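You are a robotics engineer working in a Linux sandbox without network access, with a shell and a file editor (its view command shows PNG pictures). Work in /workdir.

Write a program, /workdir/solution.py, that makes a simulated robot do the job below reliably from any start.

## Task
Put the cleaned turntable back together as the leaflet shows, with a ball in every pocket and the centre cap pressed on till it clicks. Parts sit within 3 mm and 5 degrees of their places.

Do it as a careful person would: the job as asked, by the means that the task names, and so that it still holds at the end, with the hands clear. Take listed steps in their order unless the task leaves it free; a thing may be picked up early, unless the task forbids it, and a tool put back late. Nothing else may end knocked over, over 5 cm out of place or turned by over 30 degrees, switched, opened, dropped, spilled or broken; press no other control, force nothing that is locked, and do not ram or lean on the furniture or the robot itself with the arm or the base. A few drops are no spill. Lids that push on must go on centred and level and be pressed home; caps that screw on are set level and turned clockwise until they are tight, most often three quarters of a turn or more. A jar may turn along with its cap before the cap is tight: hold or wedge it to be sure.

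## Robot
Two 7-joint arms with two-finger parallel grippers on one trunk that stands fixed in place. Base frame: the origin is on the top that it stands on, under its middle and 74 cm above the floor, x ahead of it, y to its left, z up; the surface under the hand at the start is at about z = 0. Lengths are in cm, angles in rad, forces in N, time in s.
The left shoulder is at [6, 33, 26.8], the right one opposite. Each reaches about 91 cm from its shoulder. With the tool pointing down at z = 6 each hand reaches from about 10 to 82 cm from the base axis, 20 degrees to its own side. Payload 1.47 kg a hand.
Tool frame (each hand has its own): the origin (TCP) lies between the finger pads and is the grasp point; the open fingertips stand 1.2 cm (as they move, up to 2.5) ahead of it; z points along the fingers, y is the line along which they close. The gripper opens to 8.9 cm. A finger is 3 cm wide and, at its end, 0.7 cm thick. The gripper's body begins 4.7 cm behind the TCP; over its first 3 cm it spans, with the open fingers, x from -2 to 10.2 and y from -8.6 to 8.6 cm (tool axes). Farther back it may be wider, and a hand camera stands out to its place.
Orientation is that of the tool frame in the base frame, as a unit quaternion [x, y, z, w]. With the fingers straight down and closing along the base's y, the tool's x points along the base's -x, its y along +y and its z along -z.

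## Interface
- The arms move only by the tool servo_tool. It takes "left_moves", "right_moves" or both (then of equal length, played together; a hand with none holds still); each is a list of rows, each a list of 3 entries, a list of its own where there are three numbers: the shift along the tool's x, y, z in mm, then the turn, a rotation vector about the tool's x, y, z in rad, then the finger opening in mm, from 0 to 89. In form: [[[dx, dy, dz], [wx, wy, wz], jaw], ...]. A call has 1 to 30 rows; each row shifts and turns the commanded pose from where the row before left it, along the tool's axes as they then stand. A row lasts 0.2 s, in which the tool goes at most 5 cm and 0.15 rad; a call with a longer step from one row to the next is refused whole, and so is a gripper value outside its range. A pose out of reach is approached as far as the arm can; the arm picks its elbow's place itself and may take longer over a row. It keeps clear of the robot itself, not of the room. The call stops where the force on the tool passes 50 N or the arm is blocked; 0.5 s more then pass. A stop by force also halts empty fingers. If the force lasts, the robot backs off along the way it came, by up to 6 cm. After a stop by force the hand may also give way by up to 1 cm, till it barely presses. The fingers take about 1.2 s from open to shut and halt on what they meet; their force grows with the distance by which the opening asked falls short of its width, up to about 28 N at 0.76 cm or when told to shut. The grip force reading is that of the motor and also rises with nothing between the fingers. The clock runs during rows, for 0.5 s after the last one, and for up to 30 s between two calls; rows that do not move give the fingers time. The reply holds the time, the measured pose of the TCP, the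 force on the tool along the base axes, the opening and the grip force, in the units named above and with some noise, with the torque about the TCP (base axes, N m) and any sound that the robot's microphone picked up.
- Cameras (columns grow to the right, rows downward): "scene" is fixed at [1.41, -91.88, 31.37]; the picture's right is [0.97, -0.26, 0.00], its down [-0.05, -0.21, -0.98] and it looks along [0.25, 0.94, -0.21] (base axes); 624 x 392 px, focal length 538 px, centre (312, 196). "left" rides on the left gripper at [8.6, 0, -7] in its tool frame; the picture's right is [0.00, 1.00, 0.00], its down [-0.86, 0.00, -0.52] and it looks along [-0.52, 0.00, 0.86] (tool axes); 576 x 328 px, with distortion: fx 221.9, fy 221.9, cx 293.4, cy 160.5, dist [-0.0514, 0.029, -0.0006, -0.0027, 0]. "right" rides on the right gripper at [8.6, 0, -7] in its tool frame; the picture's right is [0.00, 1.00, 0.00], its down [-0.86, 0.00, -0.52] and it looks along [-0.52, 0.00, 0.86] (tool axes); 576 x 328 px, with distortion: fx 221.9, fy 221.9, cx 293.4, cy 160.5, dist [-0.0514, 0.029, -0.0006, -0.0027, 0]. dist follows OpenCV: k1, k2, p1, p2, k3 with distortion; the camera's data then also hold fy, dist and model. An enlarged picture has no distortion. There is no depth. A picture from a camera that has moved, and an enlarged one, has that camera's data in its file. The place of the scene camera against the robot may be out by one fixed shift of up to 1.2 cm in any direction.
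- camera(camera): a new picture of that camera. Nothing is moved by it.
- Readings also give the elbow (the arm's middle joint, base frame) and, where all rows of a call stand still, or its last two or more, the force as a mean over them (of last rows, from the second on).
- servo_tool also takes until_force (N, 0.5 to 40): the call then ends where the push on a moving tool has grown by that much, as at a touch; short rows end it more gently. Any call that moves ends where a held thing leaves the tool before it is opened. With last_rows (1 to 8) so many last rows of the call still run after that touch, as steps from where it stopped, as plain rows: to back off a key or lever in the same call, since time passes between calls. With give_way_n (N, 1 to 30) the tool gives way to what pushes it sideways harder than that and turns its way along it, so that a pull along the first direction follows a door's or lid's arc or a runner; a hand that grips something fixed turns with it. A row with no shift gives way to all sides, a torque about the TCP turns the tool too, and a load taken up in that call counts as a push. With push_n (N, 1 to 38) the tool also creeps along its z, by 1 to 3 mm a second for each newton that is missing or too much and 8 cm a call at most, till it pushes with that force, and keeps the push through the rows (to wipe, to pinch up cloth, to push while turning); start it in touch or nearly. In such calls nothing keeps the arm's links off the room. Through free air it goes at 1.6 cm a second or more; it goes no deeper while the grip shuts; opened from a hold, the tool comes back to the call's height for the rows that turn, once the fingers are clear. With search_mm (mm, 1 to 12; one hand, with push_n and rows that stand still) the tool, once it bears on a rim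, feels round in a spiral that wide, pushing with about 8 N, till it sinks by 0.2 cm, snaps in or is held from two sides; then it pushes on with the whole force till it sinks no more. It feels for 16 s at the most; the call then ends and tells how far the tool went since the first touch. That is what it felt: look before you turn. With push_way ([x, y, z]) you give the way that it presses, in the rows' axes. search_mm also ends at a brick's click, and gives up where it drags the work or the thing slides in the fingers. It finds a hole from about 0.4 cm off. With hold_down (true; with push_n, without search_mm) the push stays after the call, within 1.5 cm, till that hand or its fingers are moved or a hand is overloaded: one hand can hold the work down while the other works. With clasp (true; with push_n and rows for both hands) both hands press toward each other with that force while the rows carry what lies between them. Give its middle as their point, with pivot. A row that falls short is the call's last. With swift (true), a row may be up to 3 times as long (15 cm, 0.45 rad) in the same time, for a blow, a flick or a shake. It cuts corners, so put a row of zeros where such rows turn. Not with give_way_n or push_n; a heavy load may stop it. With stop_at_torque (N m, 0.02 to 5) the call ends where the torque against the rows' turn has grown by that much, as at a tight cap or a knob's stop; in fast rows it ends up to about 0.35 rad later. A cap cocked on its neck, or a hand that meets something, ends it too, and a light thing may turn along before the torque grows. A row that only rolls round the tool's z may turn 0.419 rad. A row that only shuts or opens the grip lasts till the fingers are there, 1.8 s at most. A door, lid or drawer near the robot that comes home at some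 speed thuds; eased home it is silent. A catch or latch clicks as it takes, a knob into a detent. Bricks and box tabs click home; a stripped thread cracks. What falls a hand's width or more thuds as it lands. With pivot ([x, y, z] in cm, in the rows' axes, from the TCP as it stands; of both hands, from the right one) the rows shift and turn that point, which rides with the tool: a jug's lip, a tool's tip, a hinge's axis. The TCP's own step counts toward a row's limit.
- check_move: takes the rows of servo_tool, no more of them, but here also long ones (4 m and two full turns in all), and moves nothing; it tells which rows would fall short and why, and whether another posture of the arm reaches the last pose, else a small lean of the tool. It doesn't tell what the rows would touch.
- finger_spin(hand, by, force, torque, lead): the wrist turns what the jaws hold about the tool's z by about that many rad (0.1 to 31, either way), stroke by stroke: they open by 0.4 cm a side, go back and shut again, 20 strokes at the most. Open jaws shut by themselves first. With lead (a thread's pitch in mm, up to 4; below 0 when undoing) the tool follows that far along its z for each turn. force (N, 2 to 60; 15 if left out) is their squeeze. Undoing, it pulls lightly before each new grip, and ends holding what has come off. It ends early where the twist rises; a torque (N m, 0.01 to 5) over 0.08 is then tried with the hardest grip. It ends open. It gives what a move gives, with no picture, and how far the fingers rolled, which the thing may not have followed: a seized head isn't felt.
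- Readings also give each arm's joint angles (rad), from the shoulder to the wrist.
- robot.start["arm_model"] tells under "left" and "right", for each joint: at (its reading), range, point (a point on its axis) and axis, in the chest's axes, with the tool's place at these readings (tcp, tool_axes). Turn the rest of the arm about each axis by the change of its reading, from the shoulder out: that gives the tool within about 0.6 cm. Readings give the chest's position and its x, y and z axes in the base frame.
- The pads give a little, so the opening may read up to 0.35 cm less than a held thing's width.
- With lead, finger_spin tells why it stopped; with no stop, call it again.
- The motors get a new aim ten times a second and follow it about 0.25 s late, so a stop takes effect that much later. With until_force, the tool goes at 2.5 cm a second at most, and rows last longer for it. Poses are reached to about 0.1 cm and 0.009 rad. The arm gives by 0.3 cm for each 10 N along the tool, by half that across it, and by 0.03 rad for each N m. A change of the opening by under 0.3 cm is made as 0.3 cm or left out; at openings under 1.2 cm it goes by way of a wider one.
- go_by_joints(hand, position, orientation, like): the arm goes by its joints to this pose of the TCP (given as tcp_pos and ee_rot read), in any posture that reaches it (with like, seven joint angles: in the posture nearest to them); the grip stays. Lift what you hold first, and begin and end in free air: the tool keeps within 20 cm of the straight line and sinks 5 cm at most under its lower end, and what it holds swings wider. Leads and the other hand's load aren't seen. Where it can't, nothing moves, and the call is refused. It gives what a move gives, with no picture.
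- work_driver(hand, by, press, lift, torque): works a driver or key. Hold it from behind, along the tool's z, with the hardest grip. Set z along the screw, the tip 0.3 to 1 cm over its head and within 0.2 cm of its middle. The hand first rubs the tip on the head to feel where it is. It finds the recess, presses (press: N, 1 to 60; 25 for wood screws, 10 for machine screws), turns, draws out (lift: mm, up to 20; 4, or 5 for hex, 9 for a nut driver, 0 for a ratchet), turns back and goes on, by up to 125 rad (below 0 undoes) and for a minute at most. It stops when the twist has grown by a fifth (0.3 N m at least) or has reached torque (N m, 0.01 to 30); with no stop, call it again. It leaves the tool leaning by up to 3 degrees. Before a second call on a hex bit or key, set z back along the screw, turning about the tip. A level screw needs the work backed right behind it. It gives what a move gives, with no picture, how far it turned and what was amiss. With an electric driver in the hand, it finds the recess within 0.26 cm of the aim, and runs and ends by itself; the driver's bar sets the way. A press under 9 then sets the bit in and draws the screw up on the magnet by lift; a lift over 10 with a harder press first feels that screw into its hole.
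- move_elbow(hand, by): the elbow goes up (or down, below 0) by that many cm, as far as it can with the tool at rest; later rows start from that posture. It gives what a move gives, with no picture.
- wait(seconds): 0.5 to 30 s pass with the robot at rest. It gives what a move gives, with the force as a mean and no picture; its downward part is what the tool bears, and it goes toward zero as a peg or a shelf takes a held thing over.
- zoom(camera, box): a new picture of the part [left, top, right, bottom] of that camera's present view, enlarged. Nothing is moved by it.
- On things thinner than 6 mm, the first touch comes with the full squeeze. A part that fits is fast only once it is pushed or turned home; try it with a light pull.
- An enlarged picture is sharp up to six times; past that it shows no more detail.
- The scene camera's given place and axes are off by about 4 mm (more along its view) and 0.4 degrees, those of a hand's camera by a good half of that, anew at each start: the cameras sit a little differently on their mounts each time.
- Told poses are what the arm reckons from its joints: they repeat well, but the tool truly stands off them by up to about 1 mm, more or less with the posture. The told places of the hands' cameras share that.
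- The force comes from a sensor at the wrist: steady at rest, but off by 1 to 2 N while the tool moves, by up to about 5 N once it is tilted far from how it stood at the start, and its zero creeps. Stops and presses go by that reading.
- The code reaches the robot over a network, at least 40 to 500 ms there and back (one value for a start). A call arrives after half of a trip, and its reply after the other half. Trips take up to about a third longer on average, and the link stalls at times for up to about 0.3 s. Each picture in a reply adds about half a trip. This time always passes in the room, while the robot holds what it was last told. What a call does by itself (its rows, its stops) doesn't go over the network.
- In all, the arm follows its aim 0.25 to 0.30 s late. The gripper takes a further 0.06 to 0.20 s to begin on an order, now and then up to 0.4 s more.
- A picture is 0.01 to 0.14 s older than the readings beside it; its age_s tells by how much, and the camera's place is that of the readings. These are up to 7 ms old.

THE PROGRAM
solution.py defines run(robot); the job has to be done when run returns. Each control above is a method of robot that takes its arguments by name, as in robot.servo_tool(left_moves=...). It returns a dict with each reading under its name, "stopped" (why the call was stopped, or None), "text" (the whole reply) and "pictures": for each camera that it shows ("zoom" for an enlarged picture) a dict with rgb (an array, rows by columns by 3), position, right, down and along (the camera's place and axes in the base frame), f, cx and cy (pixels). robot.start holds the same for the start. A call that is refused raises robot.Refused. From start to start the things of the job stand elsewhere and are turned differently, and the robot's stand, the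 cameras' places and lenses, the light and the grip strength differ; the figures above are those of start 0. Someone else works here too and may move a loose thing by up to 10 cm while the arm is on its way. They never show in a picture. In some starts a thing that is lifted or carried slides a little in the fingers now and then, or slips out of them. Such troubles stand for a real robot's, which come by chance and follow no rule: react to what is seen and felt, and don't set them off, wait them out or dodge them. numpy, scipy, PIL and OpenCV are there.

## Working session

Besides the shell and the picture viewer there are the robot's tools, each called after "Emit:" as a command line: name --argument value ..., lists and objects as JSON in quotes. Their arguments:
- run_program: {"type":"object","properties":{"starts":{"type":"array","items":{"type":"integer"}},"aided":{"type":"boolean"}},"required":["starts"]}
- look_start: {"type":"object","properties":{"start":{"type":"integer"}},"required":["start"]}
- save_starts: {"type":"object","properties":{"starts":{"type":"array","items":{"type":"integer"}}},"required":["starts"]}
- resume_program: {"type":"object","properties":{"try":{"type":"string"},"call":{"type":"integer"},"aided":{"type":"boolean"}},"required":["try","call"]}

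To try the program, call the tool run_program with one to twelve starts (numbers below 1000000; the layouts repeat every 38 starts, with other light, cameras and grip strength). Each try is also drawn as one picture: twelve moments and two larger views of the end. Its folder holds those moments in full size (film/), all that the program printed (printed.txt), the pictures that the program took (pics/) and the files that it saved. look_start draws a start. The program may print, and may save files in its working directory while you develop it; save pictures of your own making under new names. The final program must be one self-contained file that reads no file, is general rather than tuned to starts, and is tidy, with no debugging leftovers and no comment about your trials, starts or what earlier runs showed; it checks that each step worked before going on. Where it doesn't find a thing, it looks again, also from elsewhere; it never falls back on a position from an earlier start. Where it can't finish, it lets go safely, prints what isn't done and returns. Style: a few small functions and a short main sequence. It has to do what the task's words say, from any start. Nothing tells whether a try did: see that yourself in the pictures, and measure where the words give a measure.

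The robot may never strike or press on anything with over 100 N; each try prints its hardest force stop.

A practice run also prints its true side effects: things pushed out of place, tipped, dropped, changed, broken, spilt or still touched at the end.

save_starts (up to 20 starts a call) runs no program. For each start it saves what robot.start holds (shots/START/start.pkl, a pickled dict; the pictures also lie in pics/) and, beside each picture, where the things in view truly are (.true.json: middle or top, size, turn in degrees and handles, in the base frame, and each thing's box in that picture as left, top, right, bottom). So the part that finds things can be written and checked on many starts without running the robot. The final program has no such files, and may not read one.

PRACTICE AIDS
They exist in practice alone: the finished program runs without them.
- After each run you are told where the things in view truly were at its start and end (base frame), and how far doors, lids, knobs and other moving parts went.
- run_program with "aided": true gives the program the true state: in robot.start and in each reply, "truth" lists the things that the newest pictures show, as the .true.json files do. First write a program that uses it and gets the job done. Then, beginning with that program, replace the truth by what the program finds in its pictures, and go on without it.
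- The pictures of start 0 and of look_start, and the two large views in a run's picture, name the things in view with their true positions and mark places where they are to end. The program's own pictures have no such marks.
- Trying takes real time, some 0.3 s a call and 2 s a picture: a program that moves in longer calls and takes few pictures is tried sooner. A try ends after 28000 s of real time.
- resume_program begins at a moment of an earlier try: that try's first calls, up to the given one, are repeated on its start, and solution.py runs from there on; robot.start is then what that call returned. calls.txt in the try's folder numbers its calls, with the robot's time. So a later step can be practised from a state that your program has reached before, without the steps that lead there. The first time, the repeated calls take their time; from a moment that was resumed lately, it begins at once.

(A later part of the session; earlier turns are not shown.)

```bash
cd /workdir/dev; cat s2.py
```

```text
# ---------------------------------------------------------------------------------- arms

def rows_between(start, poses, jaws, step, turn=0.14):
    """Servo rows from the pose `start` through the poses, while the opening goes through jaws."""
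    rows, (pos, rot) = [], start
    for (next_pos, next_rot), jaw, next_jaw in zip(poses, jaws, jaws[1:]):
        shift, spin = next_pos - pos, turn_of(rot.T @ next_rot)
        count = int(max(np.linalg.norm(shift) / step, np.linalg.norm(spin) / turn)) + 1
        for opening in np.linspace(jaw, next_jaw, count + 1)[1:]:
            rows.append([(rot.T @ shift * 10 / count).tolist(), (spin / count).tolist(), float(opening * 10)])
            rot = rot @ turned(spin / count)
        pos = next_pos
    return rows


class Arm:
    """One arm: pos and rot are its commanded pose, tcp and axes the measured one."""

    def __init__(self, robot, side):
        self.robot, self.side = robot, side
        self.model = {key: np.array(value) for key, value in robot.start["arm_model"][side].items()}
        self.base = self.model["point"][0] * [1, 1, 0]
        self.fix = np.zeros(6)
        self.jaw, self.parked, self.heard = 8.9, False, ""
        self.part, self.offset = None, None  # what it holds, and that part's middle in the tool frame
        self.way_back = None  # the poses by which it took the platter
        self.read(robot.start, trust=1)
        self.first = View(robot.start["pictures"][side], self.fix), self.tcp, self.axes

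    def read(self, reply, trust=0.3):
        self.reply = reply
        self.heard += reply.get("heard") or ""
        self.tcp = np.array(reply[f"{self.side}_tcp_pos"])
        self.axes = Rotation.from_quat(reply[f"{self.side}_ee_rot"]).as_matrix()
        self.angles = np.array(reply[f"{self.side}_joint angles"])
        self.width = reply[f"{self.side}_width"]
        if trust == 1:
            self.pos, self.rot = self.tcp, self.axes
        self.pos = self.pos + trust * (self.tcp - self.pos)
        self.rot = self.rot @ turned(trust * turn_of(self.rot.T @ self.axes))

    def servo(self, rows, **guard):
        return self.robot.servo_tool(**{f"{self.side}_moves": rows}, **guard)

    def follow(self, poses, jaw=None, step=4.5, turn=0.14):
        """Goes through the poses in free air; tells whether it got there."""
        jaws = np.linspace(self.jaw, self.jaw if jaw is None else jaw, len(poses) + 1)
        rows = rows_between((self.pos, self.rot), poses, jaws, step, turn)
        self.jaw, self.parked = jaws[-1], False
        for first in range(0, len(rows), 30):
            reply = self.servo(rows[first:first + 30])
            if reply["stopped"]:
                break
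        self.pos, self.rot = poses[-1]
        there = np.linalg.norm(reply[f"{self.side}_tcp_pos"] - self.pos) < 0.6 and not reply["stopped"]
        self.read(reply, trust=0.3 if there else 1)
        return there

    def shift(self, by, **how):
        return self.follow([(self.pos + by, self.rot)], **how)

    def feel(self, by, force, step=0.4):
        """Goes straight on till it is pushed back with that force; returns the way that is left."""
        length = np.linalg.norm(by)
        rows = rows_between((self.pos, self.rot), [(self.pos + by, self.rot)], [self.jaw] * 2,
                            max(step, length / 29))
        self.read(self.servo(rows, until_force=force), trust=0)
        gone = (self.tcp - self.pos) @ by / length
        self.pos = self.pos + by * (gone / length if self.reply["stopped"] else 1)
        return length - gone

    def push(self, force, rock=0.0, **how):
        """Pushes down with that force for some seconds, while the hand rocks round by that angle."""
        lean = np.tile(spokes(8), (3, 1)) * rock * np.hanning(24)[:, None] ** 0.3
        rows = [[[0, 0, 0], turn.tolist(), self.jaw * 10] for turn in np.diff(lean, axis=0)]
        self.read(self.servo(rows, push_n=force, push_way=(-UP @ self.rot).tolist(), **how), trust=1)

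    def tip_height(self):
        return self.tcp[2] + self.axes[2, 2] * tip_reach(self.width)

    def set_jaw(self, opening):
        self.jaw = opening
        self.read(self.servo([[[0, 0, 0], [0, 0, 0], opening * 10]]), trust=0)

    def can_follow(self, poses):
        rows = rows_between((self.pos, self.rot), poses, [self.jaw] * (len(poses) + 1), np.inf, np.inf)
        try:
            return "short" not in self.robot.check_move(**{f"{self.side}_moves": rows})["text"]
        except self.robot.Refused:
            return False

    def joints(self, angles):
        """The joints' points and axes, and the tool's pose, at these joint angles."""
        model, pos, rot = self.model, np.array(self.robot.start["chest position"]), np.eye(3)
        points, axes = [], []
        for point, axis, turn in zip(model["point"], model["axis"], angles - model["at"]):
            points.append(pos + rot @ point)
            axes.append(rot @ axis)
            rot = rot @ turned(turn * axis)
            pos = points[-1] - rot @ point
        return np.array(points), np.array(axes), pos + rot @ model["tcp"], rot @ model["tool_axes"].T

    def rehearse(self, poses):
        """The joint angles and the forearm's points along the poses, as the servo takes the least joint motion."""
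        pos, rot, postures, forearm = self.pos, self.rot, [self.angles], []
        for shift, spin, _ in rows_between((pos, rot), poses, [0] * (len(poses) + 1), 3):
            pos, rot = pos + rot @ shift / 10, rot @ turned(spin)
            points, axes, tcp, tool = self.joints(postures[-1])
            rates = np.vstack([np.cross(axes, tcp - points).T / 100, axes.T])
            lag = np.concatenate([(pos - tcp) / 100, turn_of(rot @ tool.T)])
            postures.append(postures[-1] + rates.T @ np.linalg.solve(rates @ rates.T + 1e-4 * np.eye(6), lag))
            forearm.append(np.linspace(points[3], points[5], 6))
        return np.array(postures), np.vstack(forearm)

    def elbow_sags(self):
        return abs(np.sin(self.angles[1]) * np.sin(self.angles[2])) > 0.55

    def bearing(self, pos):
        return np.arctan2(pos[1] - self.base[1], pos[0] - self.base[0])

    def polar(self, pos, rot):
        """A pose as bearing and distance from the arm's base, height, twist, tilt and roll."""
        yaw, tilt, roll = Rotation.from_matrix(rot @ FLIP).as_euler("ZYX")
        twist = (yaw - self.bearing(pos) + np.pi) % (2 * np.pi) - np.pi
        return np.array([self.bearing(pos), apart(pos, self.base), pos[2], twist, tilt, roll])

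    def pose(self, bearing, distance, height, twist, tilt=0.0, roll=0.0):
        return self.base + spokes(1, bearing)[0] * distance + UP * height, facing(bearing + twist, tilt, roll)

    def strain(self, pos, rot):
        """A cost that grows as the wrist comes too near, goes too far or twists toward its stop."""
        out = apart(pos - 27 * rot[:, 2], self.base)
        return max(0, 26 - out) / 3 + max(0, out - 58) / 4 + (self.polar(pos, rot)[3] / 2.6) ** 4

    def settle_posture(self, pos, rot):
        """Goes by the joints to a pose high over the table, with the elbow straight up."""
        bearing, _, _, twist, _, _ = self.polar(pos, rot)
        sense = np.sign(self.model["axis"][0, 2])
        like = [float(sense * bearing), -0.5, 0, 2.1, 0, 1.5, float(-sense * twist)]
        self.read(self.robot.go_by_joints(hand=self.side, position=pos.tolist(), like=like,
                                          orientation=Rotation.from_matrix(rot).as_quat().tolist()), trust=1)

    def holds(self):
        return self.part is not None and abs(self.width - self.part.grip + 0.1) < 0.4

    def load_spot(self):
        return self.tcp + self.axes @ self.offset - UP * self.part.height / 2

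    def note_load(self, part, spot):
        self.part, self.offset = part, (spot + UP * part.height / 2 - self.tcp) @ self.axes

    def carrying_to(self, spot, rot):
        """The pose that brings the held part to the spot."""
        return spot + UP * self.part.height / 2 - rot @ self.offset, rot

    def outline(self):
        """Points of the hand and of what it holds, in the tool frame."""
        load = [(self.load_spot() + part_points(self.part) - self.tcp) @ self.axes] if self.part else []
        return np.vstack([hand_points(max(self.width, self.jaw))] + load)

    def look(self, at=None, radius=0.0):
        """A picture, enlarged round a point if one is given, with the fingers left out."""
        if at is None:
            picture = self.robot.camera(camera=self.side)["pictures"][self.side]
        else:
            first, pos, rot = self.first
            pixels = first.pixels(pos + (at + spokes(16) * radius - self.tcp) @ self.axes @ rot.T)
            size = first.image.shape[1::-1]
            low = np.clip(pixels.min(0), 0, np.subtract(size, 40))
            high = np.clip(pixels.max(0), low + 40, size)
            picture = self.robot.zoom(camera=self.side, box=[int(v) for v in (*low, *high)])["pictures"]["zoom"]
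        view = View(picture, self.fix)
        for box in finger_boxes(self.width):
            view.blank(self.tcp + filled(box, np.inf) @ self.axes.T)
        return view

    def locate(self, part, guess, slack):
        """Looks closely for a part that is not in this hand; returns its spot or None."""
        view = self.look(guess + UP * part.rims[0].far, part.radius + slack + 0.5)
        if self.part:
            view.blank(self.load_spot() + part_points(self.part) * [1.05, 1.05, 1])
        return recognise(view, part.rims, guess, slack)


# ---------------------------------------------------------------------------------- the table

class Bench:
    """What stands where, and how the arms get about between it."""
    LOW, HIGH, STEP = np.array([-10.0, -85.0]), np.array([80.0, 85.0]), 0.5

    def __init__(self, robot):
        self.arms = [Arm(robot, side) for side in ("left", "right")]
        self.grid = mesh(self.LOW, self.HIGH, self.STEP)
        self.clutter = np.zeros(self.grid.shape[:2])
        self.axis = None  # the foot's spot
        self.mounted = [FOOT]
        self.loose = []  # (part, spot), the likeliest first
        self.misses = []  # (part, spot) where a close look did not find it
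        self.blocked = []  # poses from which the fingers did not get down to a part
        self.pockets = []  # the spots of the empty pockets
        self.views = []  # (arm, view) of the last survey
        self.surveys = 0

    def survey(self):
        """Looks over the whole table, from other places each time, and notes what is where."""
        self.views, self.pockets, shift = [], [], [0, -7, 5, -3][self.surveys % 4]
        self.surveys += 1
        for arm in self.arms:
            self.make_way(arm)
            side = np.sign(arm.base[1])
            for y, yaw in ((45, -1), (45, 1), (12, 1), (12, -1)):
                pos = np.array([36 + shift, side * (y + abs(shift)), 35])
                self.travel(arm, pos, facing(side * yaw * np.pi / 2), jaw=8.9)
                self.views.append((arm, arm.look()))
        self.note()

    def note(self):
        for arm, view in self.views:
            view.correct(arm.fix)
        views = [view for _, view in self.views]
        grid = mesh(self.LOW, self.HIGH, self.STEP / 2)
        score = likeness(views, FOOT.rims, grid)
        if score.max() > 0.36 and PLATTER not in self.mounted:
            self.axis = grid[np.unravel_index(score.argmax(), score.shape)]
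        if self.axis is None:
            return
        free = (apart(grid, self.axis) > 7.5) & (apart(grid, [0, 0, 0]) > 6) & (grid[..., 0] > -2)
        for arm in self.arms:
            free &= apart(grid, arm.base) > 7
        self.loose = []
        self.note_parts(views, (CAGE, PLATTER, RACE), grid, free)
        open_table = free & (apart(grid, self.axis) > max(part.radius for part in self.mounted))
        heights = bulk(views, self.grid) * ndimage.binary_erosion(open_table[::2, ::2], iterations=5, border_value=1)
        heights *= ndimage.binary_opening(heights > 0, np.ones((7, 7)))
        self.clutter = as_wedges(heights, self.STEP)
        free &= np.kron(ndimage.maximum_filter(self.clutter, 3), np.ones((2, 2))) == 0
        self.note_parts(views, (CAP, BUSH, BALL), grid, free)

    def note_parts(self, views, parts, grid, free):
        for part in filter(self.lacks, parts):
            score = likeness(views, part.rims, grid, glint_votes if part is BALL else rim_votes)
            for missed, spot in self.misses:
                score[(apart(grid, spot) < 1.5) & (missed is part)] *= 0.6
            for _ in range(self.lacks(part)):
                best = np.unravel_index((score * free).argmax(), free.shape)
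                if score[best] > 0.2:
                    self.loose.append((part, grid[best]))
                    free &= apart(grid, grid[best]) > max(part.radius + 0.7, 2.4)

    def lacks(self, part):
        """How many such parts are still to be mounted."""
        return (POCKETS if part is BALL else 1) - self.mounted.count(part)

    def find(self, part):
        """Where such a part was seen on the table, or None."""
        return next((spot for kind, spot in self.loose if kind is part), None)

    def forget(self, spot):
        self.loose = [(part, other) for part, other in self.loose if other is not spot]

    def heights(self, but=None):
        """A map of how high things stand, without the loose part at the spot `but`."""
        heights = np.where(self.clutter > 0, self.clutter, -9.0)
        discs = [(spot, part.radius, part.height) for part, spot in self.loose if spot is not but]
        discs.append((np.zeros(3), 5.0, 5.0))  # the base of the robot's post
        if self.axis is not None:
            discs += [(self.axis, part.radius, part.seat + part.height) for part in self.mounted[1:]]
            discs += [(self.axis, 7.5, 2.0), (self.axis, 6.0, FOOT.height), (self.axis, 0.6, SPINDLE.height)]
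        for spot, radius, height in discs:
            heights[(apart(self.grid, spot) < radius + 0.2) & (heights < height)] = height
        return heights

    def gauge(self, margin, but=None):
        """A function that tells by how much points must rise to clear all things by the margin."""
        size = 2 * round(margin / self.STEP) + 1
        heights = cv2.dilate(self.heights(but), cv2.getStructuringElement(cv2.MORPH_ELLIPSE, (size, size)))

        def rise(points):
            cells = np.clip(np.rint((points[:, :2] - self.LOW) / self.STEP), 0, np.subtract(heights.shape, 1))
            return (heights[tuple(cells.astype(int).T)] + margin - points[:, 2]).max()

        return rise

    def crowding(self, but=None):
        """A function that gives a cost for how near points come to things."""
        gauges = [(self.gauge(margin, but), weight) for margin, weight in ((0, 8), (0.5, 4), (1, 2), (2.5, 1))]
        return lambda points: sum(weight * np.log1p(max(0, rise(points))) for rise, weight in gauges)

    def route(self, arm, start, end, outline):
        """Poses that lead round the arm's base over all things; a load stays as low as it can all along."""
        way = np.linspace(arm.polar(*start), arm.polar(*end), 25) * [1, 1, 0, 1, 1, 1]
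        poses, rise = [arm.pose(*stage) for stage in way], self.gauge(1.5 if arm.part else 2.0)
        needs = [max(rise(points), 1.5 - points[:, 2].min()) for points in (pos + outline @ rot.T for pos, rot in poses)]
        heights = ndimage.maximum_filter(needs, 5) if arm.part else np.full(25, max(start[0][2], end[0][2], *needs))
        return [(pos + UP * height, rot) for (pos, rot), height in zip(poses, heights)][::2 if arm.part else 4] + [end]

    def travel(self, arm, pos, rot, **how):
        return arm.follow(self.route(arm, (arm.pos, arm.rot), (pos, rot), arm.outline()), **how)

    def park(self, arm):
        if not arm.parked and self.travel(arm, *parking(arm)):
            if abs(arm.angles[2]) > 0.3:
                arm.settle_posture(*parking(arm))
            arm.parked = True

    def make_way(self, busy):
        """Parks the other arm."""
        self.park(next(arm for arm in self.arms if arm is not busy))

    def heard(self, sound):
        return any(sound in arm.heard for arm in self.arms)


def parking(arm):
    return arm.pose(np.sign(arm.base[1]) * 0.7, 32, 34, 0.0)
```

```bash
cd /workdir/dev; cat s3.py
```

```text
# ---------------------------------------------------------------------------------- getting ready

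def get_ready(bench):
    """Brings both arms into a roomy posture, finds the parts and calibrates the hand cameras."""
    for arm in bench.arms:
        arm.shift(UP * (36 - arm.pos[2]))
    for arm in sorted(bench.arms, key=lambda arm: -arm.pos[1] * np.sign(arm.base[1])):
        arm.settle_posture(*parking(arm))
        arm.parked = True
    while bench.axis is None:
        if bench.surveys == 3:
            raise Trouble("the foot is not to be seen")
        bench.survey()
    for arm in bench.arms[::-1]:
        calibrate(bench, arm)
    bench.note()


def calibrate(bench, arm):
    """Finds how the camera sits on the hand from views of the bare foot."""
    bench.make_way(arm)
    views, spots = [], []
    for height, twist, aside in ((25, -1.3, 0), (16, -1.3, 4), (16, 0, 0), (16, 1.3, -4), (25, 1.3, 0)):
        rot = facing(arm.bearing(bench.axis) + twist)
        bench.travel(arm, bench.axis + UP * height + rot[:, 1] * aside, rot)
        view = arm.look(bench.axis + UP * FOOT.height, 7.5)
        spot = recognise(view, FOOT.rims, bench.axis, 1.5)
        if spot is not None:
            views.append(view)
            spots.append(spot)
    if len(views) < 4:
        raise Trouble("the foot is not clearly seen from close by")
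    arm.fix = mount_error(views, spots)


# ---------------------------------------------------------------------------------- taking and leaving

def check_hold(arm):
    if arm.part and not arm.holds():
        raise Trouble(f"the {arm.part.name} is not in the fingers")


def go(arm, poses, **how):
    there = arm.follow(poses, **how)
    check_hold(arm)
    if not there:
        raise Trouble(f"the {arm.side} arm was stopped on its way")


def approach(bench, ways, alone=True, **how):
    """Of the ways (cost, arm, poses), starts the cheapest that is in reach; returns its arm and poses."""
    for _, arm, poses in sorted(ways, key=lambda way: way[0])[:90]:
        if alone and arm.part is None:
            bench.make_way(arm)
            if arm.elbow_sags():
                bench.park(arm)
        path = bench.route(arm, (arm.pos, arm.rot), poses[0], arm.outline())
        if arm.can_follow(path + poses[1:]):
            go(arm, path, **how)
            return arm, poses
    raise Trouble("there is no way for a hand to get where it is needed")


def effort(arm, pos, rot):
    """A cost for going to a pose: strain there, twist on the way, and a change of arms."""
    twist = arm.polar(pos, rot)[3] - arm.polar(arm.pos, arm.rot)[3]
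    return arm.strain(pos, rot) + abs(twist) / 4 + arm.parked


def grip_point(part, spot, rot):
    """Where the TCP goes to take a part. A tilted hand takes it near the pads' lower corner."""
    lean = rot[2, 0]
    tip = spot + UP * (part.tip + abs(lean) / 4) + rot[:, 0] * np.clip(lean * 4.5, -0.9, 0.9)
    return tip - rot[:, 2] * tip_reach(part.grip)


def hover_over(bench, part, spot):
    """Brings the best placed hand over a loose part, turned to keep clear of all else."""
    crowding, hand = bench.crowding(but=spot), hand_points(part.grip + 1.4)
    ways = []
    for arm, twist, tilt in itertools.product(bench.arms, TWISTS, (0, 0.2, -0.2, 0.4, -0.4, -0.6, -0.8)):
        rot = facing(arm.bearing(spot) + twist, tilt)
        pos = grip_point(part, spot, rot)
        cost = crowding(pos + hand @ rot.T) + arm.strain(pos, rot) + 6 * abs(tilt) + 0.3 * arm.parked
        cost += 9 * sum(apart(pos, at) < 3 and np.linalg.norm(turn_of(rot.T @ was)) < 0.3 for at, was in bench.blocked)
        ways.append((cost, arm, [(pos + UP * 6, rot), (pos, rot)]))
    return approach(bench, ways, jaw=part.grip + 1.4)[0]


def look_closely(bench, arm, part, spot):
    """The exact spot of a loose part that the hand is over."""
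    seen = arm.locate(part, spot, 1.5)
    if seen is None:
        bench.misses.append((part, spot))
        raise Trouble(f"the {part.name} is not where it was seen")
    return seen


def pick(bench, part, spot):
    """Takes a part off the table from above; returns the arm that holds it."""
    arm = hover_over(bench, part, spot)
    seen = look_closely(bench, arm, part, spot)
    goal = grip_point(part, seen, arm.rot)
    arm.follow([(goal + UP * 5, arm.rot)])
    if arm.feel(goal - arm.pos, 5) > 0.3:
        bench.blocked.append((goal, arm.rot))
        raise Trouble(f"the fingers do not get down round the {part.name}")
    arm.set_jaw(0)
    arm.note_load(part, seen)
    arm.offset[1] = 0
    check_hold(arm)
    bench.forget(spot)
    go(arm, [(arm.pos + UP * 1.5, arm.rot)], step=0.8)
    return arm


def spun(arm, spot):
    """The orientations at a spot that differ from the present one only by a turn about the upright."""
    yaw = arm.bearing(arm.pos) + arm.polar(arm.pos, arm.rot)[3]
    return [turned(UP * (arm.bearing(spot) + twist - yaw)) @ arm.rot for twist in TWISTS]


def release(arm):
    arm.set_jaw(arm.part.grip + 0.8)
    arm.part = None
    arm.shift(UP * 1.5, step=0.8)


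def set_down(bench, arm):
    """Stands the held part on a free patch of table, well away from the turntable."""
    part, grid = arm.part, bench.grid[::8, ::8]
    room = ndimage.distance_transform_edt(bench.heights() < 0)[::8, ::8] * bench.STEP - part.radius
    handy = (room > 3) & (apart(grid, bench.axis) > 20) & (abs(grid[..., 0] - 33) < 16) & (abs(grid[..., 1]) < 50)
    crowding, outline, ways = bench.crowding(), arm.outline(), []
    for spot in grid[handy]:
        for rot in spun(arm, spot)[::5]:
            pos, _ = arm.carrying_to(spot, rot)
            cost = crowding(pos + outline @ rot.T) + effort(arm, pos, rot) + apart(pos, arm.pos) / 20
            ways.append((cost, arm, [(pos + UP * 2, rot), (pos, rot)]))
    approach(bench, ways, step=2.5)
    arm.feel(-UP * 2, 4)
    bench.loose.insert(0, (part, arm.load_spot() * [1, 1, 0]))
    release(arm)


# ---------------------------------------------------------------------------------- on the foot

def viewpoint(bench, rot, height):
    """The pose from which the camera looks down on the turntable."""
    return bench.axis + UP * height - rot[:, 0] * [4, 4, 0], rot


def level_ways(bench, arms, poses_for):
    """Ways for a level hand over the turntable; poses_for gives their poses from the orientation."""
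    ways = []
    for arm, twist in itertools.product(arms, TWISTS):
        poses = poses_for(facing(arm.bearing(bench.axis) + twist))
        ways.append((effort(arm, *poses[-1]), arm, poses))
    return ways


def inspect(bench):
    """Brings an empty hand's camera over the turntable; returns its arm."""
    return approach(bench, level_ways(bench, bench.arms, lambda rot: [viewpoint(bench, rot, 18)]), jaw=7)[0]


def find_axis(bench, arm):
    """Measures anew where the turntable stands, by the part of it that shows best."""
    part = {BUSH: FOOT, BALL: CAGE, RACE: SPINDLE}.get(bench.mounted[-1], bench.mounted[-1])
    spot = arm.locate(part, bench.axis + UP * part.seat, 1.2)
    if spot is None:
        raise Trouble("the turntable is not where it was seen")
    bench.axis = spot * [1, 1, 0]


def slide_on(bench, arm):
    """Lets the held part down the axis, feeling round for the way in if it is stopped too soon."""
    part = arm.part
    enough, goal = WAY_DOWN[part]
    arm.follow([arm.carrying_to(bench.axis + UP * height, arm.rot) for height in (arm.load_spot()[2], 12)], step=1)
    arm.feel(UP * (goal - 0.1 - arm.load_spot()[2]), 5, step=0.15)
    check_hold(arm)
    if arm.load_spot()[2] > enough:
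        arm.push(9, search_mm=5)
        check_hold(arm)
        if arm.load_spot()[2] > enough and "sank" not in (arm.reply["stopped"] or ""):
            arm.shift(UP * 2, step=1)
            raise Trouble(f"the {part.name} does not go on")


def put_on(bench, part, spot):
    """Fetches a part and slides it onto the spindle."""
    arm = pick(bench, part, spot)
    ways = []
    for rot in spun(arm, bench.axis):
        poses = [arm.carrying_to(place, rot) for place in (viewpoint(bench, rot, 12.8)[0], bench.axis + UP * part.seat)]
        ways.append((effort(arm, *poses[-1]), arm, poses))
    approach(bench, ways, step=2.5)
    find_axis(bench, arm)
    slide_on(bench, arm)
    release(arm)


def press_home(bench, part):
    """Presses on a part with the fingertips, as hard as is needed, till it is felt to be home."""
    home, jaw = part.seat + part.face, 0 if part is CAP else 3.9

    def poses_for(rot):
        return [(bench.axis + UP * (height + tip_reach(jaw)), rot) for height in (13, home)]

    arm, _ = approach(bench, level_ways(bench, bench.arms, poses_for), jaw=jaw)
    arm.set_jaw(jaw)
    arm.feel(UP * (home - 0.1 - arm.tip_height()), 4, step=0.3)
    force, rock = 8, 0.0
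    for _ in range(14):
        before = arm.tip_height()
        arm.push(force, rock, **({"pivot": [0, 0, 2.4]} if rock else {"give_way_n": 2}))
        error = arm.tip_height() - home
        if error < -0.25 or error < 0.18 and (part is not CAP or bench.heard("snap")):
            break
        if before - arm.tip_height() < 0.3:
            force, rock = min(38, force + 6), 0.05 * (force == 38 and not rock)
    arm.shift(UP * 2, step=1)
    if abs(error) > 0.25:
        raise Trouble(f"the {part.name} is not felt at its seat")


def count_balls(bench):
    """Looks which of the cage's pockets are still empty."""
    arm = inspect(bench)
    find_axis(bench, arm)
    middle = bench.axis + UP * CAGE.seat
    view = arm.look(middle, 6)
    way = spokes(160)
    yellow = view.sample(view.image @ YELLOW, (middle + way * POCKET_CIRCLE + UP * 0.3)[None])[0]
    wave = (way[:, 0] + 1j * way[:, 1]) ** POCKETS
    phase = np.angle(np.nansum((np.nanmean(yellow) - yellow) * wave)) / POCKETS
    bench.pockets = [spot for spot in middle + spokes(POCKETS, phase) * POCKET_CIRCLE if not has_ball(view, spot)]
    bench.mounted = [FOOT, BUSH, CAGE] + [BALL] * (POCKETS - len(bench.pockets))


def put_ball(bench, _, spot):
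    """Fetches a ball and lets it down into an empty pocket, with the fingers clear of its neighbours."""
    arm = pick(bench, BALL, spot)
    ways = []
    for pocket, flip, tilt in itertools.product(bench.pockets, (0, np.pi), (0, 0.2, -0.2)):
        rot = facing(np.arctan2(*(pocket - bench.axis)[1::-1]) + flip, tilt)
        poses = [arm.carrying_to(pocket + UP * height, rot) for height in (2.5, 0.3 + abs(tilt))]
        ways.append((effort(arm, *poses[1]) + 8 * abs(tilt) + apart(pocket, spot) / 8, arm, poses))
    _, (_, (pos, _)) = approach(bench, ways, step=2.5)
    left = arm.feel(pos - arm.pos, 4, step=0.2)
    check_hold(arm)
    if left > 0.4:
        raise Trouble("the ball does not go into its pocket")
    release(arm)


# ---------------------------------------------------------------------------------- the platter

def rim_grip(spot, heading, side, tipped, dip, width, depth):
    """The pose with the lower finger that far under the rim of the platter, tipped on its hub."""
    ahead = spokes(1, heading)[0]
    rot = facing(heading - side * np.pi / 2, 0, side * (np.pi / 2 - dip))
    rim = spot + ahead * (3.5 - 13.5 * np.cos(tipped) + 2 * np.sin(tipped))
    rim = rim + UP * (13.5 * np.sin(tipped) + 2 * np.cos(tipped) - 0.1)
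    normal = ahead * np.sin(dip) + UP * np.cos(dip)
    return rim + rot[:, 2] * (depth - tip_reach(width)) + normal * width / 2, rot


def rim_poses(spot, heading, side):
    """Over the rim, before it, under it, with the rim raised, and with the platter lifted level."""
    under, rot = rim_grip(spot, heading, side, 0, 0.385, 8.9, 2.1)
    before = under - spokes(1, heading)[0] * 3
    raised = rim_grip(spot, heading, side, 0.26, 0.26, 1.6, 3.5)
    level = rim_grip(spot + UP * 6.5, heading, side, 0, 0, 1.0, 3.5)
    return [(before + UP * 5, rot), (before, rot), (under, rot), raised, level]


def carry_poses(bench, spot, heading, side, swing):
    """The platter's way from over its spot to over the spindle: low at first, swinging round evenly."""
    length = apart(spot, bench.axis)
    shares = np.linspace(0, 1, 9)[1:]
    heights = np.interp((1 - shares) * length, [19, 27], [12.5, 6.5])
    return [rim_grip(spot + (bench.axis - spot) * share + UP * height, heading + swing * share, side, 0, 0, 1.0, 3.5)
            for share, height in zip(shares, heights)]


def posture_cost(bench, arm, poses):
    """A cost for a way on which the forearm comes near things, or a joint near its stop or has to race."""
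    postures, forearm = arm.rehearse(bench.route(arm, (arm.pos, arm.rot), poses[0], arm.outline()) + poses[1:])
    low, high = arm.model["range"].T
    spare = np.minimum(postures - low, high - postures).min()
    near = max(bench.gauge(7.5)(forearm), 10 - forearm[:, 2].min())
    return 5 * max(0, near) + 40 * max(0, 0.3 - spare) + 20 * max(0, abs(np.diff(postures, axis=0)).max() - 0.22)


def rim_ways(bench, arm, spot, seen):
    """Ways to come at the platter's rim, each with the way on from there to its seat."""
    crowding, hand, ways = bench.crowding(but=spot), hand_points(8.9), []
    for side, heading in itertools.product((1, -1), np.arange(24) * np.pi / 12):
        poses = rim_poses(seen, heading, side)
        cost = sum(crowding(pos + hand @ rot.T) for pos, rot in poses[1:3]) + arm.strain(*poses[2])
        pos, rot = poses[-1]
        laden = np.vstack([hand_points(1.0), (seen + UP * 6.5 + part_points(PLATTER) - pos) @ rot])
        for swing in np.linspace(-2, 2, 9):
            carry = carry_poses(bench, seen, heading, side, swing)
            seated = carry[-1][0] - UP * 4.6, carry[-1][1]
            worst = max(crowding(pos + laden @ rot.T) + arm.strain(pos, rot) for pos, rot in carry[1::2])
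            ways.append((cost + worst + abs(swing) / 3, poses + carry + [seated]))
    for cost, poses in sorted(ways, key=lambda way: way[0])[:90]:
        yield cost + posture_cost(bench, arm, poses), arm, poses


def pick_platter(bench, arm, spot):
    """Slides a finger under the platter's rim and pinches it; returns the poses that lead to the spindle."""
    ways = []
    for twist in TWISTS:
        rot = facing(arm.bearing(spot) + twist)
        pose = spot + UP * 22 + rot[:, 0] * 2, rot
        ways.append((effort(arm, *pose), arm, [pose]))
    approach(bench, ways, alone=False, jaw=8.9)
    seen = look_closely(bench, arm, PLATTER, spot)
    _, poses = approach(bench, rim_ways(bench, arm, spot, seen), alone=False)
    _, before, under, raised, level, *carry = arm.way_back = poses[:-1]
    for pos, _ in (before, under):
        if arm.feel(pos - arm.pos, 6) > 0.4:
            raise Trouble("the finger met something on its way under the platter")
    arm.follow([raised], jaw=1.6, step=0.3, turn=0.01)
    arm.set_jaw(0)
    arm.part, arm.offset = PLATTER, (seen + UP * 8 - level[0]) @ level[1]
    check_hold(arm)
    bench.forget(spot)
    go(arm, [level], step=0.6, turn=0.04)
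    return carry


def put_back_platter(_, arm):
    """Takes the platter back by the way it came."""
    over, before, under, raised, *carry = arm.way_back
    nearest = np.argmin([np.linalg.norm(pos - arm.pos) for pos, _ in carry])
    go(arm, carry[nearest::-1], step=2, turn=0.08)
    arm.follow([raised], step=0.4, turn=0.03)
    arm.part = None
    arm.set_jaw(1.6)
    arm.follow([under], jaw=8.9, step=0.3, turn=0.01)
    arm.follow([before, over], step=1)


def put_platter(bench, _, spot):
    """The hand on the platter's side brings it by its rim, while the other one watches from above."""
    arm, watcher = bench.arms[::1 if spot[1] > bench.axis[1] else -1]
    approach(bench, level_ways(bench, [watcher], lambda rot: [(bench.axis + UP * 29 - rot[:, 0], rot)]), jaw=8.9)
    find_axis(bench, watcher)
    go(arm, pick_platter(bench, arm, spot), step=2, turn=0.08)
    seen = watcher.locate(PLATTER, arm.load_spot(), 2)
    if seen is None:
        raise Trouble("the platter is not seen over the spindle")
    arm.note_load(PLATTER, seen)
    slide_on(bench, arm)
    arm.set_jaw(3)
    arm.part = None
    arm.shift(-arm.rot[:, 2] * 6, step=1.5)


# ---------------------------------------------------------------------------------- the job

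def check_seat(bench, part):
    """Makes sure that the part is home, and notes it as mounted."""
    if part is BALL:
        before = bench.lacks(BALL)
        count_balls(bench)
        if 0 < before <= bench.lacks(BALL):
            raise Trouble("no more pockets are filled than before")
        return
    if part in (BUSH, CAP):
        mark = SPINDLE if part is BUSH else CAP
        if inspect(bench).locate(mark, bench.axis + UP * mark.seat, 0.8) is None:
            raise Trouble(f"the {part.name} is not seen on the spindle")
    if part is not BUSH:
        press_home(bench, part)
    if part is CAP and not bench.heard("snap"):
        raise Trouble("the cap did not click")
    bench.mounted.append(part)


def mount(bench, part):
    """Mounts one such part. One that is not on the table may have got onto the turntable already."""
    cap = bench.find(CAP)
    if part is PLATTER and cap is not None and apart(cap, bench.axis) < PLATTER.radius + 5:
        set_down(bench, pick(bench, CAP, cap))
    if part is BALL and not bench.pockets:
        count_balls(bench)
    spot = bench.find(part)
    if spot is not None and bench.lacks(part):
        {BALL: put_ball, PLATTER: put_platter}.get(part, put_on)(bench, part, spot)
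    check_seat(bench, part)


def let_go(bench):
    """Puts down what the hands hold and parks them."""
    for arm in sorted(bench.arms, key=Arm.holds):
        if arm.holds():
            with contextlib.suppress(Trouble):
                (put_back_platter if arm.part is PLATTER else set_down)(bench, arm)
        if arm.holds():
            arm.feel(-UP * arm.load_spot()[2], 4)
        if arm.part:
            release(arm)
        bench.park(arm)


def persist(bench, step, *args):
    """Tries a step till it works; after a trouble it frees the hands and looks over the table anew."""
    for tries_left in range(5, -1, -1):
        try:
            return step(bench, *args)
        except Trouble as trouble:
            if not tries_left:
                raise
            print(f"Once more, as {trouble}.")
        let_go(bench)
        bench.survey()


def run(robot):
    warnings.simplefilter("ignore", RuntimeWarning)
    bench = Bench(robot)
    try:
        get_ready(bench)
        for part in ORDER:
            while bench.lacks(part):
                persist(bench, mount, part)
        print("The turntable is together, and its cap has clicked.")
    except (Trouble, robot.Refused) as trouble:
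        print(f"Stopped, as {trouble}. Not mounted:", ", ".join(part.name for part in ORDER if bench.lacks(part)))
    let_go(bench)
```

```bash
cd /workdir/dev; cat hooks.py; cat sumlog.py; cat mk.sh; ls /workdir/runs | tail -12
```

```text
# ======================= development hooks (not part of the final program) =======================
import pickle, sys, traceback, time as _time
np.set_printoptions(precision=2, suppress=True, linewidth=200)
_log = open("log.txt", "w", buffering=1)
_NAME = {FOOT:'turntable foot',BUSH:'brass bush',CAGE:'ball cage',BALL:'steel ball',RACE:'top race',PLATTER:'turntable platter',CAP:'centre cap'}
_S = dict(n=0, truth=None, pic=0, last=None, t=0, all={})
_KNOWN = {'stopped','text','time_s','pictures','truth','chest position','chest axes'}
def L(*a): print(*a, file=_log)
def _who():
    f = sys._getframe(2); out = []
    while f and f.f_code.co_name not in ('run', '_run'):
        out.append(f.f_code.co_name); f = f.f_back
    return '<'.join(n for n in out if n not in ('servo', 'call', '<lambda>', 'persist', 'locate', 'look', 'follow'))[:60]
class _Proxy:
    def __init__(s, r): s._r = r; s.start = r.start; s.Refused = r.Refused
    def __getattr__(s, name):
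        def call(**k):
            _S['n'] += 1
            try: r = getattr(s._r, name)(**k)
            except s.Refused as e: L(_S['n'], name, 'REFUSED', e, _who()); raise
            if r.get('truth'): _S['truth'] = r['truth']
            if name == 'camera':
                if _S['n'] - _S.get('lastcam', 0) > 8: _S['all'] = {}
                _S['lastcam'] = _S['n']
                for t in r.get('truth') or []:
                    if t['name'] in _NAME.values(): _S['all'][t['name'].split()[-1] + str(tuple(t['centre']))] = t['tilt']
            if name in ('camera', 'zoom'):
                _S['pic'] += 1; p = list(r['pictures'].values())[0]; _S['last'] = (p, k['camera'])
                L(_S['n'], name, k['camera'], 'pic', _S['pic'], _who())
                for a in _S.get('arms', []):
                    if a.part and r.get('truth'):
                        T = [t for t in r['truth'] if t['name'] == _NAME[a.part]]
                        if T:
                            c = a.load_spot() + UP * a.part.height / 2; t = min(T, key=lambda t: np.linalg.norm(t['centre'] - c))
                            L('   HELD', a.part.name, 'true-est in tool axes', (t['centre'] - c) @ a.axes, 'tilt', t['tilt'], 'lean', round(a.axes[2, 0], 2))
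            elif name == 'check_move':
                if 'short' in r['text']: L(_S['n'], 'check', r['text'][:150])
            else:
                h = k.get('hand') or ('left' if 'left_moves' in k else 'right'); _S['t'] = r['time_s']; _S['state'] = {a: b for a, b in r.items() if a not in ('pictures', 'truth')}
                extra = {a: b for a, b in r.items() if a not in _KNOWN and not a.startswith(('left', 'right', 'stop'))}
                L(_S['n'], f"t={r['time_s']}", h[0], r[h+'_tcp_pos'], 'F', r[h+'_wrist_force'], 'w', r[h+'_width'], 'g', r[h+'_grip_force'], _who(),
                  *(['M', r[h+'_moment'], 'q', r[h+'_joint angles']] if '_platter' in _who() else []), (r['stopped'] or '').replace('the force on the tool changed by as much as was asked','TOUCH').split('; the commanded')[0], extra or '')
            return r
        return call
def _true(part, spot):
    T = [t for t in (_S['truth'] or []) if t['name'] == _NAME.get(part, 'turntable foot')]
    if not T: return ''
    t = min(T, key=lambda t: apart(np.array(t['centre']), spot))
    return f"TRUE d={(np.array(t['centre']) - spot)[:2]} z={t['foot_top_z'][0]} tilt={t['tilt']}"
def _keep(view, tag, **more):
    p, h = _S['last']; name = f"v{_S['pic']:03d}_{tag}"
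    pickle.dump(dict({a: b for a, b in p.items() if a != 'rgb'}, jpg=cv2.imencode('.png', p['rgb'])[1], origin=view.origin, axes=view.axes, blank=np.packbits(np.isnan(view.image[..., 0])), truth=_S['truth'], state=_S.get('state'), hand=h, **more), open(name + '.pkl', 'wb'))
    return name
_recognise, _fit_rim = recognise, fit_rim
def fit_rim(view, rim, spot):
    _S['fit'] = _fit_rim(view, rim, spot); return _S['fit']
_likeness = likeness
def likeness(views, part, grid, *a):
    _S['score'] = _likeness(views, part, grid, *a); return _S['score']
def recognise(view, rims, guess, slack):
    out = _recognise(view, rims, guess, slack); spot, radius, share = _S['fit']
    part = next(p for p in (FOOT, BUSH, CAGE, BALL, RACE, PLATTER, CAP, SPINDLE) if any(rims[0] is r for r in p.rims))
    name = _keep(view, part.name.split()[-1], guess=guess, slack=slack, part=part.name)
    L('   SEE' if out is not None else '   MISS', part.name, spot, 'off', (spot - guess)[:2], f"dr={radius - rims[0].radius:.3f} q={share:.2f} s={_S['score'].max():.2f}", _true(part, spot), 'z0', round(guess[2], 2))
    im = _S['last'][0]['rgb'][..., ::-1].copy(); im[np.isnan(view.image[..., 0])] //= 2
    for u in view.pixels(spot + spokes(40) * radius + UP * rims[0].far): cv2.circle(im, tuple(int(v) for v in u), 1, (0, 255, 0) if out is not None else (0, 0, 255), -1)
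    cv2.imwrite(name + '.jpg', im)
    return out
_has_ball = has_ball
def has_ball(view, spot):
    if _S.get('kept') != _S['pic']:
        _S['kept'] = _S['pic']; _S['spots'] = []; cv2.imwrite(f"v{_S['pic']:03d}_pockets.jpg", _S['last'][0]['rgb'][..., ::-1])
    out = _has_ball(view, spot); _S['spots'].append((spot, out))
    if len(_S['spots']) == 8: _keep(view, 'pockets', spots=_S['spots']); L('   POCKETS', ''.join('o' if b else '.' for _, b in _S['spots']))
    return out
_note = Bench.note
def _note2(s):
    _S['arms'] = s.arms; _note(s); pickle.dump([dict(told=v.told, origin=v.origin, axes=v.axes, focal=v.focal, middle=v.middle, lens=v.lens, png=cv2.imencode('.png', np.nan_to_num(np.exp(v.image) - 7.5).astype(np.uint8))[1], blank=np.packbits(np.isnan(v.image[..., 0]))) for _, v in s.views], open(f'survey{s.surveys}.pkl', 'wb')); L('   SURVEY', s.axis, [(p.name.split()[-1], tuple(map(float, v[:2]))) for p, v in s.loose])
    if s.surveys > 1: L('   TRUTH', sorted(_S['all'].items()))
    cv2.imwrite(f"map{s.surveys}.jpg", cv2.applyColorMap((np.maximum(s.heights(), -2) * 8 + 16).astype(np.uint8), cv2.COLORMAP_JET)[::-1, ::-1])
Bench.note = _note2
_mount_error = mount_error
def mount_error(*a):
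    x = _mount_error(*a); L('   FIX', x[:3], np.degrees(x[3:])); return x
_print = print
def print(*a, **k):
    if 'file' not in k: _print('   PRINT', *a, file=_log)
    _print(*a, **k)
_run = run
def run(robot):
    try: _run(_Proxy(robot))
    except BaseException: L(traceback.format_exc()); print(traceback.format_exc()[-200:])
    L('END', _S['t'], 'calls', _S['n'], 'pics', _S['pic'])
import sys,glob,re,numpy as np
for d in sorted(sum((glob.glob(f'/workdir/runs/{a}*/log.txt') for a in sys.argv[1:]),[]), key=lambda d:(d.split('/')[3][:3],int(d.split('start')[1].split('/')[0]))):
    Ls=open(d).read().split('\n'); out=[]; press={}
    for i,l in enumerate(Ls):
        m=re.match(r'\s+HELD (.*) true-est in tool axes \[(.*)\] tilt (\d+)',l)
        if m:
            v=np.array(m[2].split(),float)
            if abs(v).max()>0.35 and m[1]!='platter' or (m[1]!='ball' and int(m[3])>2): out.append(f'SLID {m[1]} {v} t{m[3]}')
            if m[1]=='platter': out.append(f'pl{v.round(1)}')
        if 'leant' in l: out.append(f"{l.split()[0]}:"+re.search(r"'(the [^']*leant[^']*)'",l)[1])
        if 'left the tool' in l or 'passed its limit' in l or 'blocked' in l or 'thud' in l: out.append(l.split()[0]+':'+l[l.index('stopped') if 'stopped' in l else -30:][:70])
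        if 'PRINT Once' in l or 'PRINT Stopped' in l or 'Error' in l: out.append(f"L{i+1}:"+l.strip()[19:60])
        if 'MISS' in l: out.append(f'L{i+1}:MISS '+l.split()[1])
        if 'push<slide_on' in l: out.append('search@'+re.search(r'\[.*?, .*?, (.*?)\]',l)[1]+('' if 'sank' in l else '!'))
        m=re.search(r'F \[.*?, .*?, (.*?)\].*push<press_home',l)
        if m:
            if 'push<' not in Ls[i-1]: k=len(press); press[k]=[]
            press[k].append(float(m[1]))
    n=sum(' check ' in l for l in Ls)
    print(d.split('/')[3], Ls[-2][:24], f'chk{n}', 'press',[(len(p),round(max(p))) for p in press.values()], '|', '; '.join(out))
#!/bin/bash
cd /workdir/dev
if [ "$1" = final ]; then cat s1.py s2.py s3.py > ../solution.py; else cat s1.py s2.py s3.py hooks.py $@ > ../solution.py; fi
python3 -m py_compile ../solution.py && wc -l ../solution.py
023_start33
023_start7
024_start2
025_start2
026_start14
026_start17
026_start19
026_start2
026_start22
026_start28
026_start33
026_start7
```

```bash
cd /workdir; grep -n "PRINT\|SURVEY" runs/026_start28/log.txt | cut -c1-200; sed -n 255,362p runs/026_start28/log.txt | cut -c1-220 | awk '{k=$0; gsub(/[0-9.\-]+/,"",k); if(k==p){n++} else {if(n>0)print "   ... x" n; n=0; print}; p=k}' | head -50
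```

```text
22:   SURVEY [23.75 17.25  0.  ] [('cage', (18.5, -7.0)), ('platter', (23.5, 57.5)), ('race', (27.0, 33.5)), ('cap', (2.75, 12.0)), ('bush', (23.25, 3.5)), ('ball', (35.5, 7.75)), ('ball', (36.5, 13.7
56:   SURVEY [23.75 17.25  0.  ] [('cage', (18.5, -7.25)), ('platter', (23.5, 57.5)), ('race', (27.0, 33.75)), ('cap', (3.0, 12.25)), ('bush', (23.25, 3.5)), ('ball', (35.25, 7.75)), ('ball', (36.5, 1
235:   PRINT Once more, as the fingers do not get down round the ball.
256:   SURVEY [23.5  17.25  0.  ] [('platter', (23.5, 57.5)), ('race', (27.25, 33.5)), ('cap', (3.0, 12.25)), ('ball', (18.75, -23.5)), ('ball', (11.0, 15.0))]
361:   PRINT Once more, as there is no way for a hand to get where it is needed.
385:   SURVEY [23.5  17.25  0.  ] [('platter', (23.5, 57.5)), ('race', (27.25, 33.75)), ('cap', (3.0, 12.25)), ('ball', (18.0, -4.5))]
520:   PRINT Once more, as there is no way for a hand to get where it is needed.
635:   SURVEY [23.65 17.15  0.  ] [('cap', (2.75, 12.25))]
713:   PRINT Once more, as there is no way for a hand to get where it is needed.
827:   SURVEY [23.65 17.15  0.  ] [('cap', (3.0, 12.25))]
913:   PRINT Once more, as there is no way for a hand to get where it is needed.
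933:   SURVEY [23.7 17.1  0. ] []
945:   PRINT The turntable is together, and its cap has clicked.
238 camera right pic 52 survey
   SURVEY [23.5  17.25  0.  ] [('platter', (23.5, 57.5)), ('race', (27.25, 33.5)), ('cap', (3.0, 12.25)), ('ball', (18.75, -23.5)), ('ball', (11.0, 15.0))]
   TRUTH [('ball(10.8, 14.5, 0.8)', 0), ('ball(18.6, -24.1, 0.8)', 0), ('ball(19.6, 15.8, 6.8)', 20), ('ball(21.8, 13.3, 6.8)', 0), ('ball(25.1, 13.1, 6.8)', 3), ('ball(25.3, 20.9, 6.8)', 2), ('ball(27.3, 15.2, 6.8)', 4)
240 t=550.2 r [26.07, 14.29, 18.15] F [-0.2, 0.6, 0.3] w 6.96 g 0.0 go<approach<inspect<count_balls<mount  
241 zoom right pic 53 find_axis<count_balls<mount
   SEE cage [23.68 17.15  6.  ] off [ 0.18 -0.1 ] dr=0.028 q=1.00 s=0.70 TRUE d=[-0.08 -0.15] z=6.0 tilt=0 z0 6.0
242 zoom right pic 54 count_balls<mount
   POCKETS oo..oooo
243 t=558.7 r [30.39, -53.58, 34.06] F [-0.1, 0.5, 0.0] w 6.96 g 0.0 travel<park<make_way<approach<hover_over<pick<put_ball<mount  
244 t=560.4 r [30.46, -53.66, 34.03] F [-0.1, 0.3, 0.6] w 6.96 g 0.0 settle_posture<park<make_way<approach<hover_over<pick<put_ba  
245 check left hand would fall short: row 7, 8, 9 (row 7: the arm would meet the other arm; short by 1.5 cm and 0.035 rad; no clear posture reaches the last pos
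   ... x3
249 check left hand would fall short: row 7, 8, 9 (row 7: the arm would meet the other arm; short by 0.6 cm and 0.0 rad; no clear posture reaches the last pose 
250 check left hand would fall short: row 7, 8, 9 (row 7: the arm would meet the other arm; short by 0.5 cm and 0.017 rad; no clear posture reaches the last pos
251 check left hand would fall short: row 8, 9 (row 8: the arm would meet the other arm; short by 23.8 cm and 0.0 rad; no clear posture reaches the last pose fr
   ... x2
254 check left hand would fall short: row 7, 8, 9 (row 7: the arm would meet the other arm; short by 1.1 cm and 0.035 rad; no clear posture reaches the last pos
255 check left hand would fall short: row 8, 9 (row 8: the arm would meet the other arm; short by 18.0 cm and 0.0 rad; no clear posture reaches the last pose fr
256 check left hand would fall short: row 7, 8, 9 (row 7: the arm would meet the other arm; short by 1.8 cm and 0.052 rad; no clear posture reaches the last pos
257 check left hand would fall short: row 8, 9 (row 8: the arm would meet the other arm; short by 18.0 cm and 0.0 rad; no clear posture reaches the last pose fr
258 check left hand would fall short: row 7, 8, 9 (row 7: the arm would meet the other arm; short by 1.8 cm and 0.052 rad; no clear posture reaches the last pos
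259 check left hand would fall short: row 8, 9 (row 8: the arm would meet the other arm; short by 18.1 cm and 0.0 rad; no clear posture reaches the last pose fr
   ... x3
263 check left hand would fall short: row 7, 8, 9 (row 7: the arm would meet the other arm; short by 0.3 cm and 0.0 rad; no clear posture reaches the last pose 
   ... x1
265 check left hand would fall short: row 7, 8, 9 (row 7: the arm would meet the other arm; short by 0.4 cm and 0.017 rad; no clear posture reaches the last pos
266 check left hand would fall short: row 7, 8, 9 (row 7: the arm would meet the other arm; short by 1.5 cm and 0.035 rad; another posture of the arm reaches th
   ... x1
268 check left hand would fall short: row 7, 8, 9 (row 7: the arm would meet the other arm; short by 1.2 cm and 0.017 rad; no clear posture reaches the last pos
269 check left hand would fall short: row 7, 8, 9 (row 7: the arm would meet the other arm; short by 1.4 cm and 0.035 rad; another posture of the arm reaches th
270 check left hand would fall short: row 8, 9 (row 8: the arm would meet the other arm; short by 25.0 cm and 0.0 rad; no clear posture reaches the last pose fr
271 check left hand would fall short: row 7, 8, 9 (row 7: the arm would meet the other arm; short by 0.9 cm and 0.017 rad; another posture of the arm reaches th
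272 check left hand would fall short: row 8, 9 (row 8: the arm would meet the other arm; short by 22.4 cm and 0.0 rad; no clear posture reaches the last pose fr
   ... x4
277 check left hand would fall short: row 8, 9 (row 8: the arm would meet the other arm; short by 23.7 cm and 0.0 rad; another posture of the arm reaches the la
278 check left hand would fall short: row 8, 9 (row 8: the arm would meet the other arm; short by 22.9 cm and 0.0 rad; no clear posture reaches the last pose fr
279 check left hand would fall short: row 7, 8, 9 (row 7: the arm would meet the other arm; short by 4.6 cm and 0.14 rad; no clear posture reaches the last pose
280 check left hand would fall short: row 8, 9 (row 8: the arm would meet the other arm; short by 14.9 cm and 0.0 rad; another posture of the arm reaches the la
281 check left hand would fall short: row 7, 8, 9 (row 7: the arm would meet the other arm; short by 4.5 cm and 0.14 rad; no clear posture reaches the last pose
282 check left hand would fall short: row 8, 9 (row 8: the arm would meet the other arm; short by 15.4 cm and 0.0 rad; another posture of the arm reaches the la
283 check left hand would fall short: row 7, 8, 9 (row 7: the arm would meet the other arm; short by 2.7 cm and 0.087 rad; no clear posture reaches the last pos
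284 check left hand would fall short: row 8, 9 (row 8: the arm would meet the other arm; short by 15.0 cm and 0.0 rad; another posture of the arm reaches the la
285 check left hand would fall short: row 7, 8, 9 (row 7: the arm would meet the other arm; short by 3.5 cm and 0.105 rad; no clear posture reaches the last pos
286 check left hand would fall short: row 8, 9 (row 8: the arm would meet the other arm; short by 23.1 cm and 0.0 rad; no clear posture reaches the last pose fr
287 check left hand would fall short: row 8, 9 (row 8: the arm would meet the other arm; short by 23.7 cm and 0.0 rad; another posture of the arm reaches the la
288 check left hand would fall short: row 8, 9 (row 8: the arm would meet the other arm; short by 22.3 cm and 0.0 rad; no clear posture reaches the last pose fr
289 check left hand would fall short: row 7, 8, 9 (row 7: the arm would meet the other arm; short by 0.6 cm and 0.0 rad; another posture of the arm reaches the 
290 check left hand would fall short: row 8, 9 (row 8: the arm would meet the other arm; short by 21.8 cm and 0.0 rad; another posture of the arm reaches the la
291 check left hand would fall short: row 8, 9 (row 8: the arm would meet the other arm; short by 25.0 cm and 0.0 rad; no clear posture reaches the last pose fr
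292 check left hand would fall short: row 8, 9 (row 8: the arm would meet the other arm; short by 14.7 cm and 0.0 rad; another posture of the arm reaches the la
```

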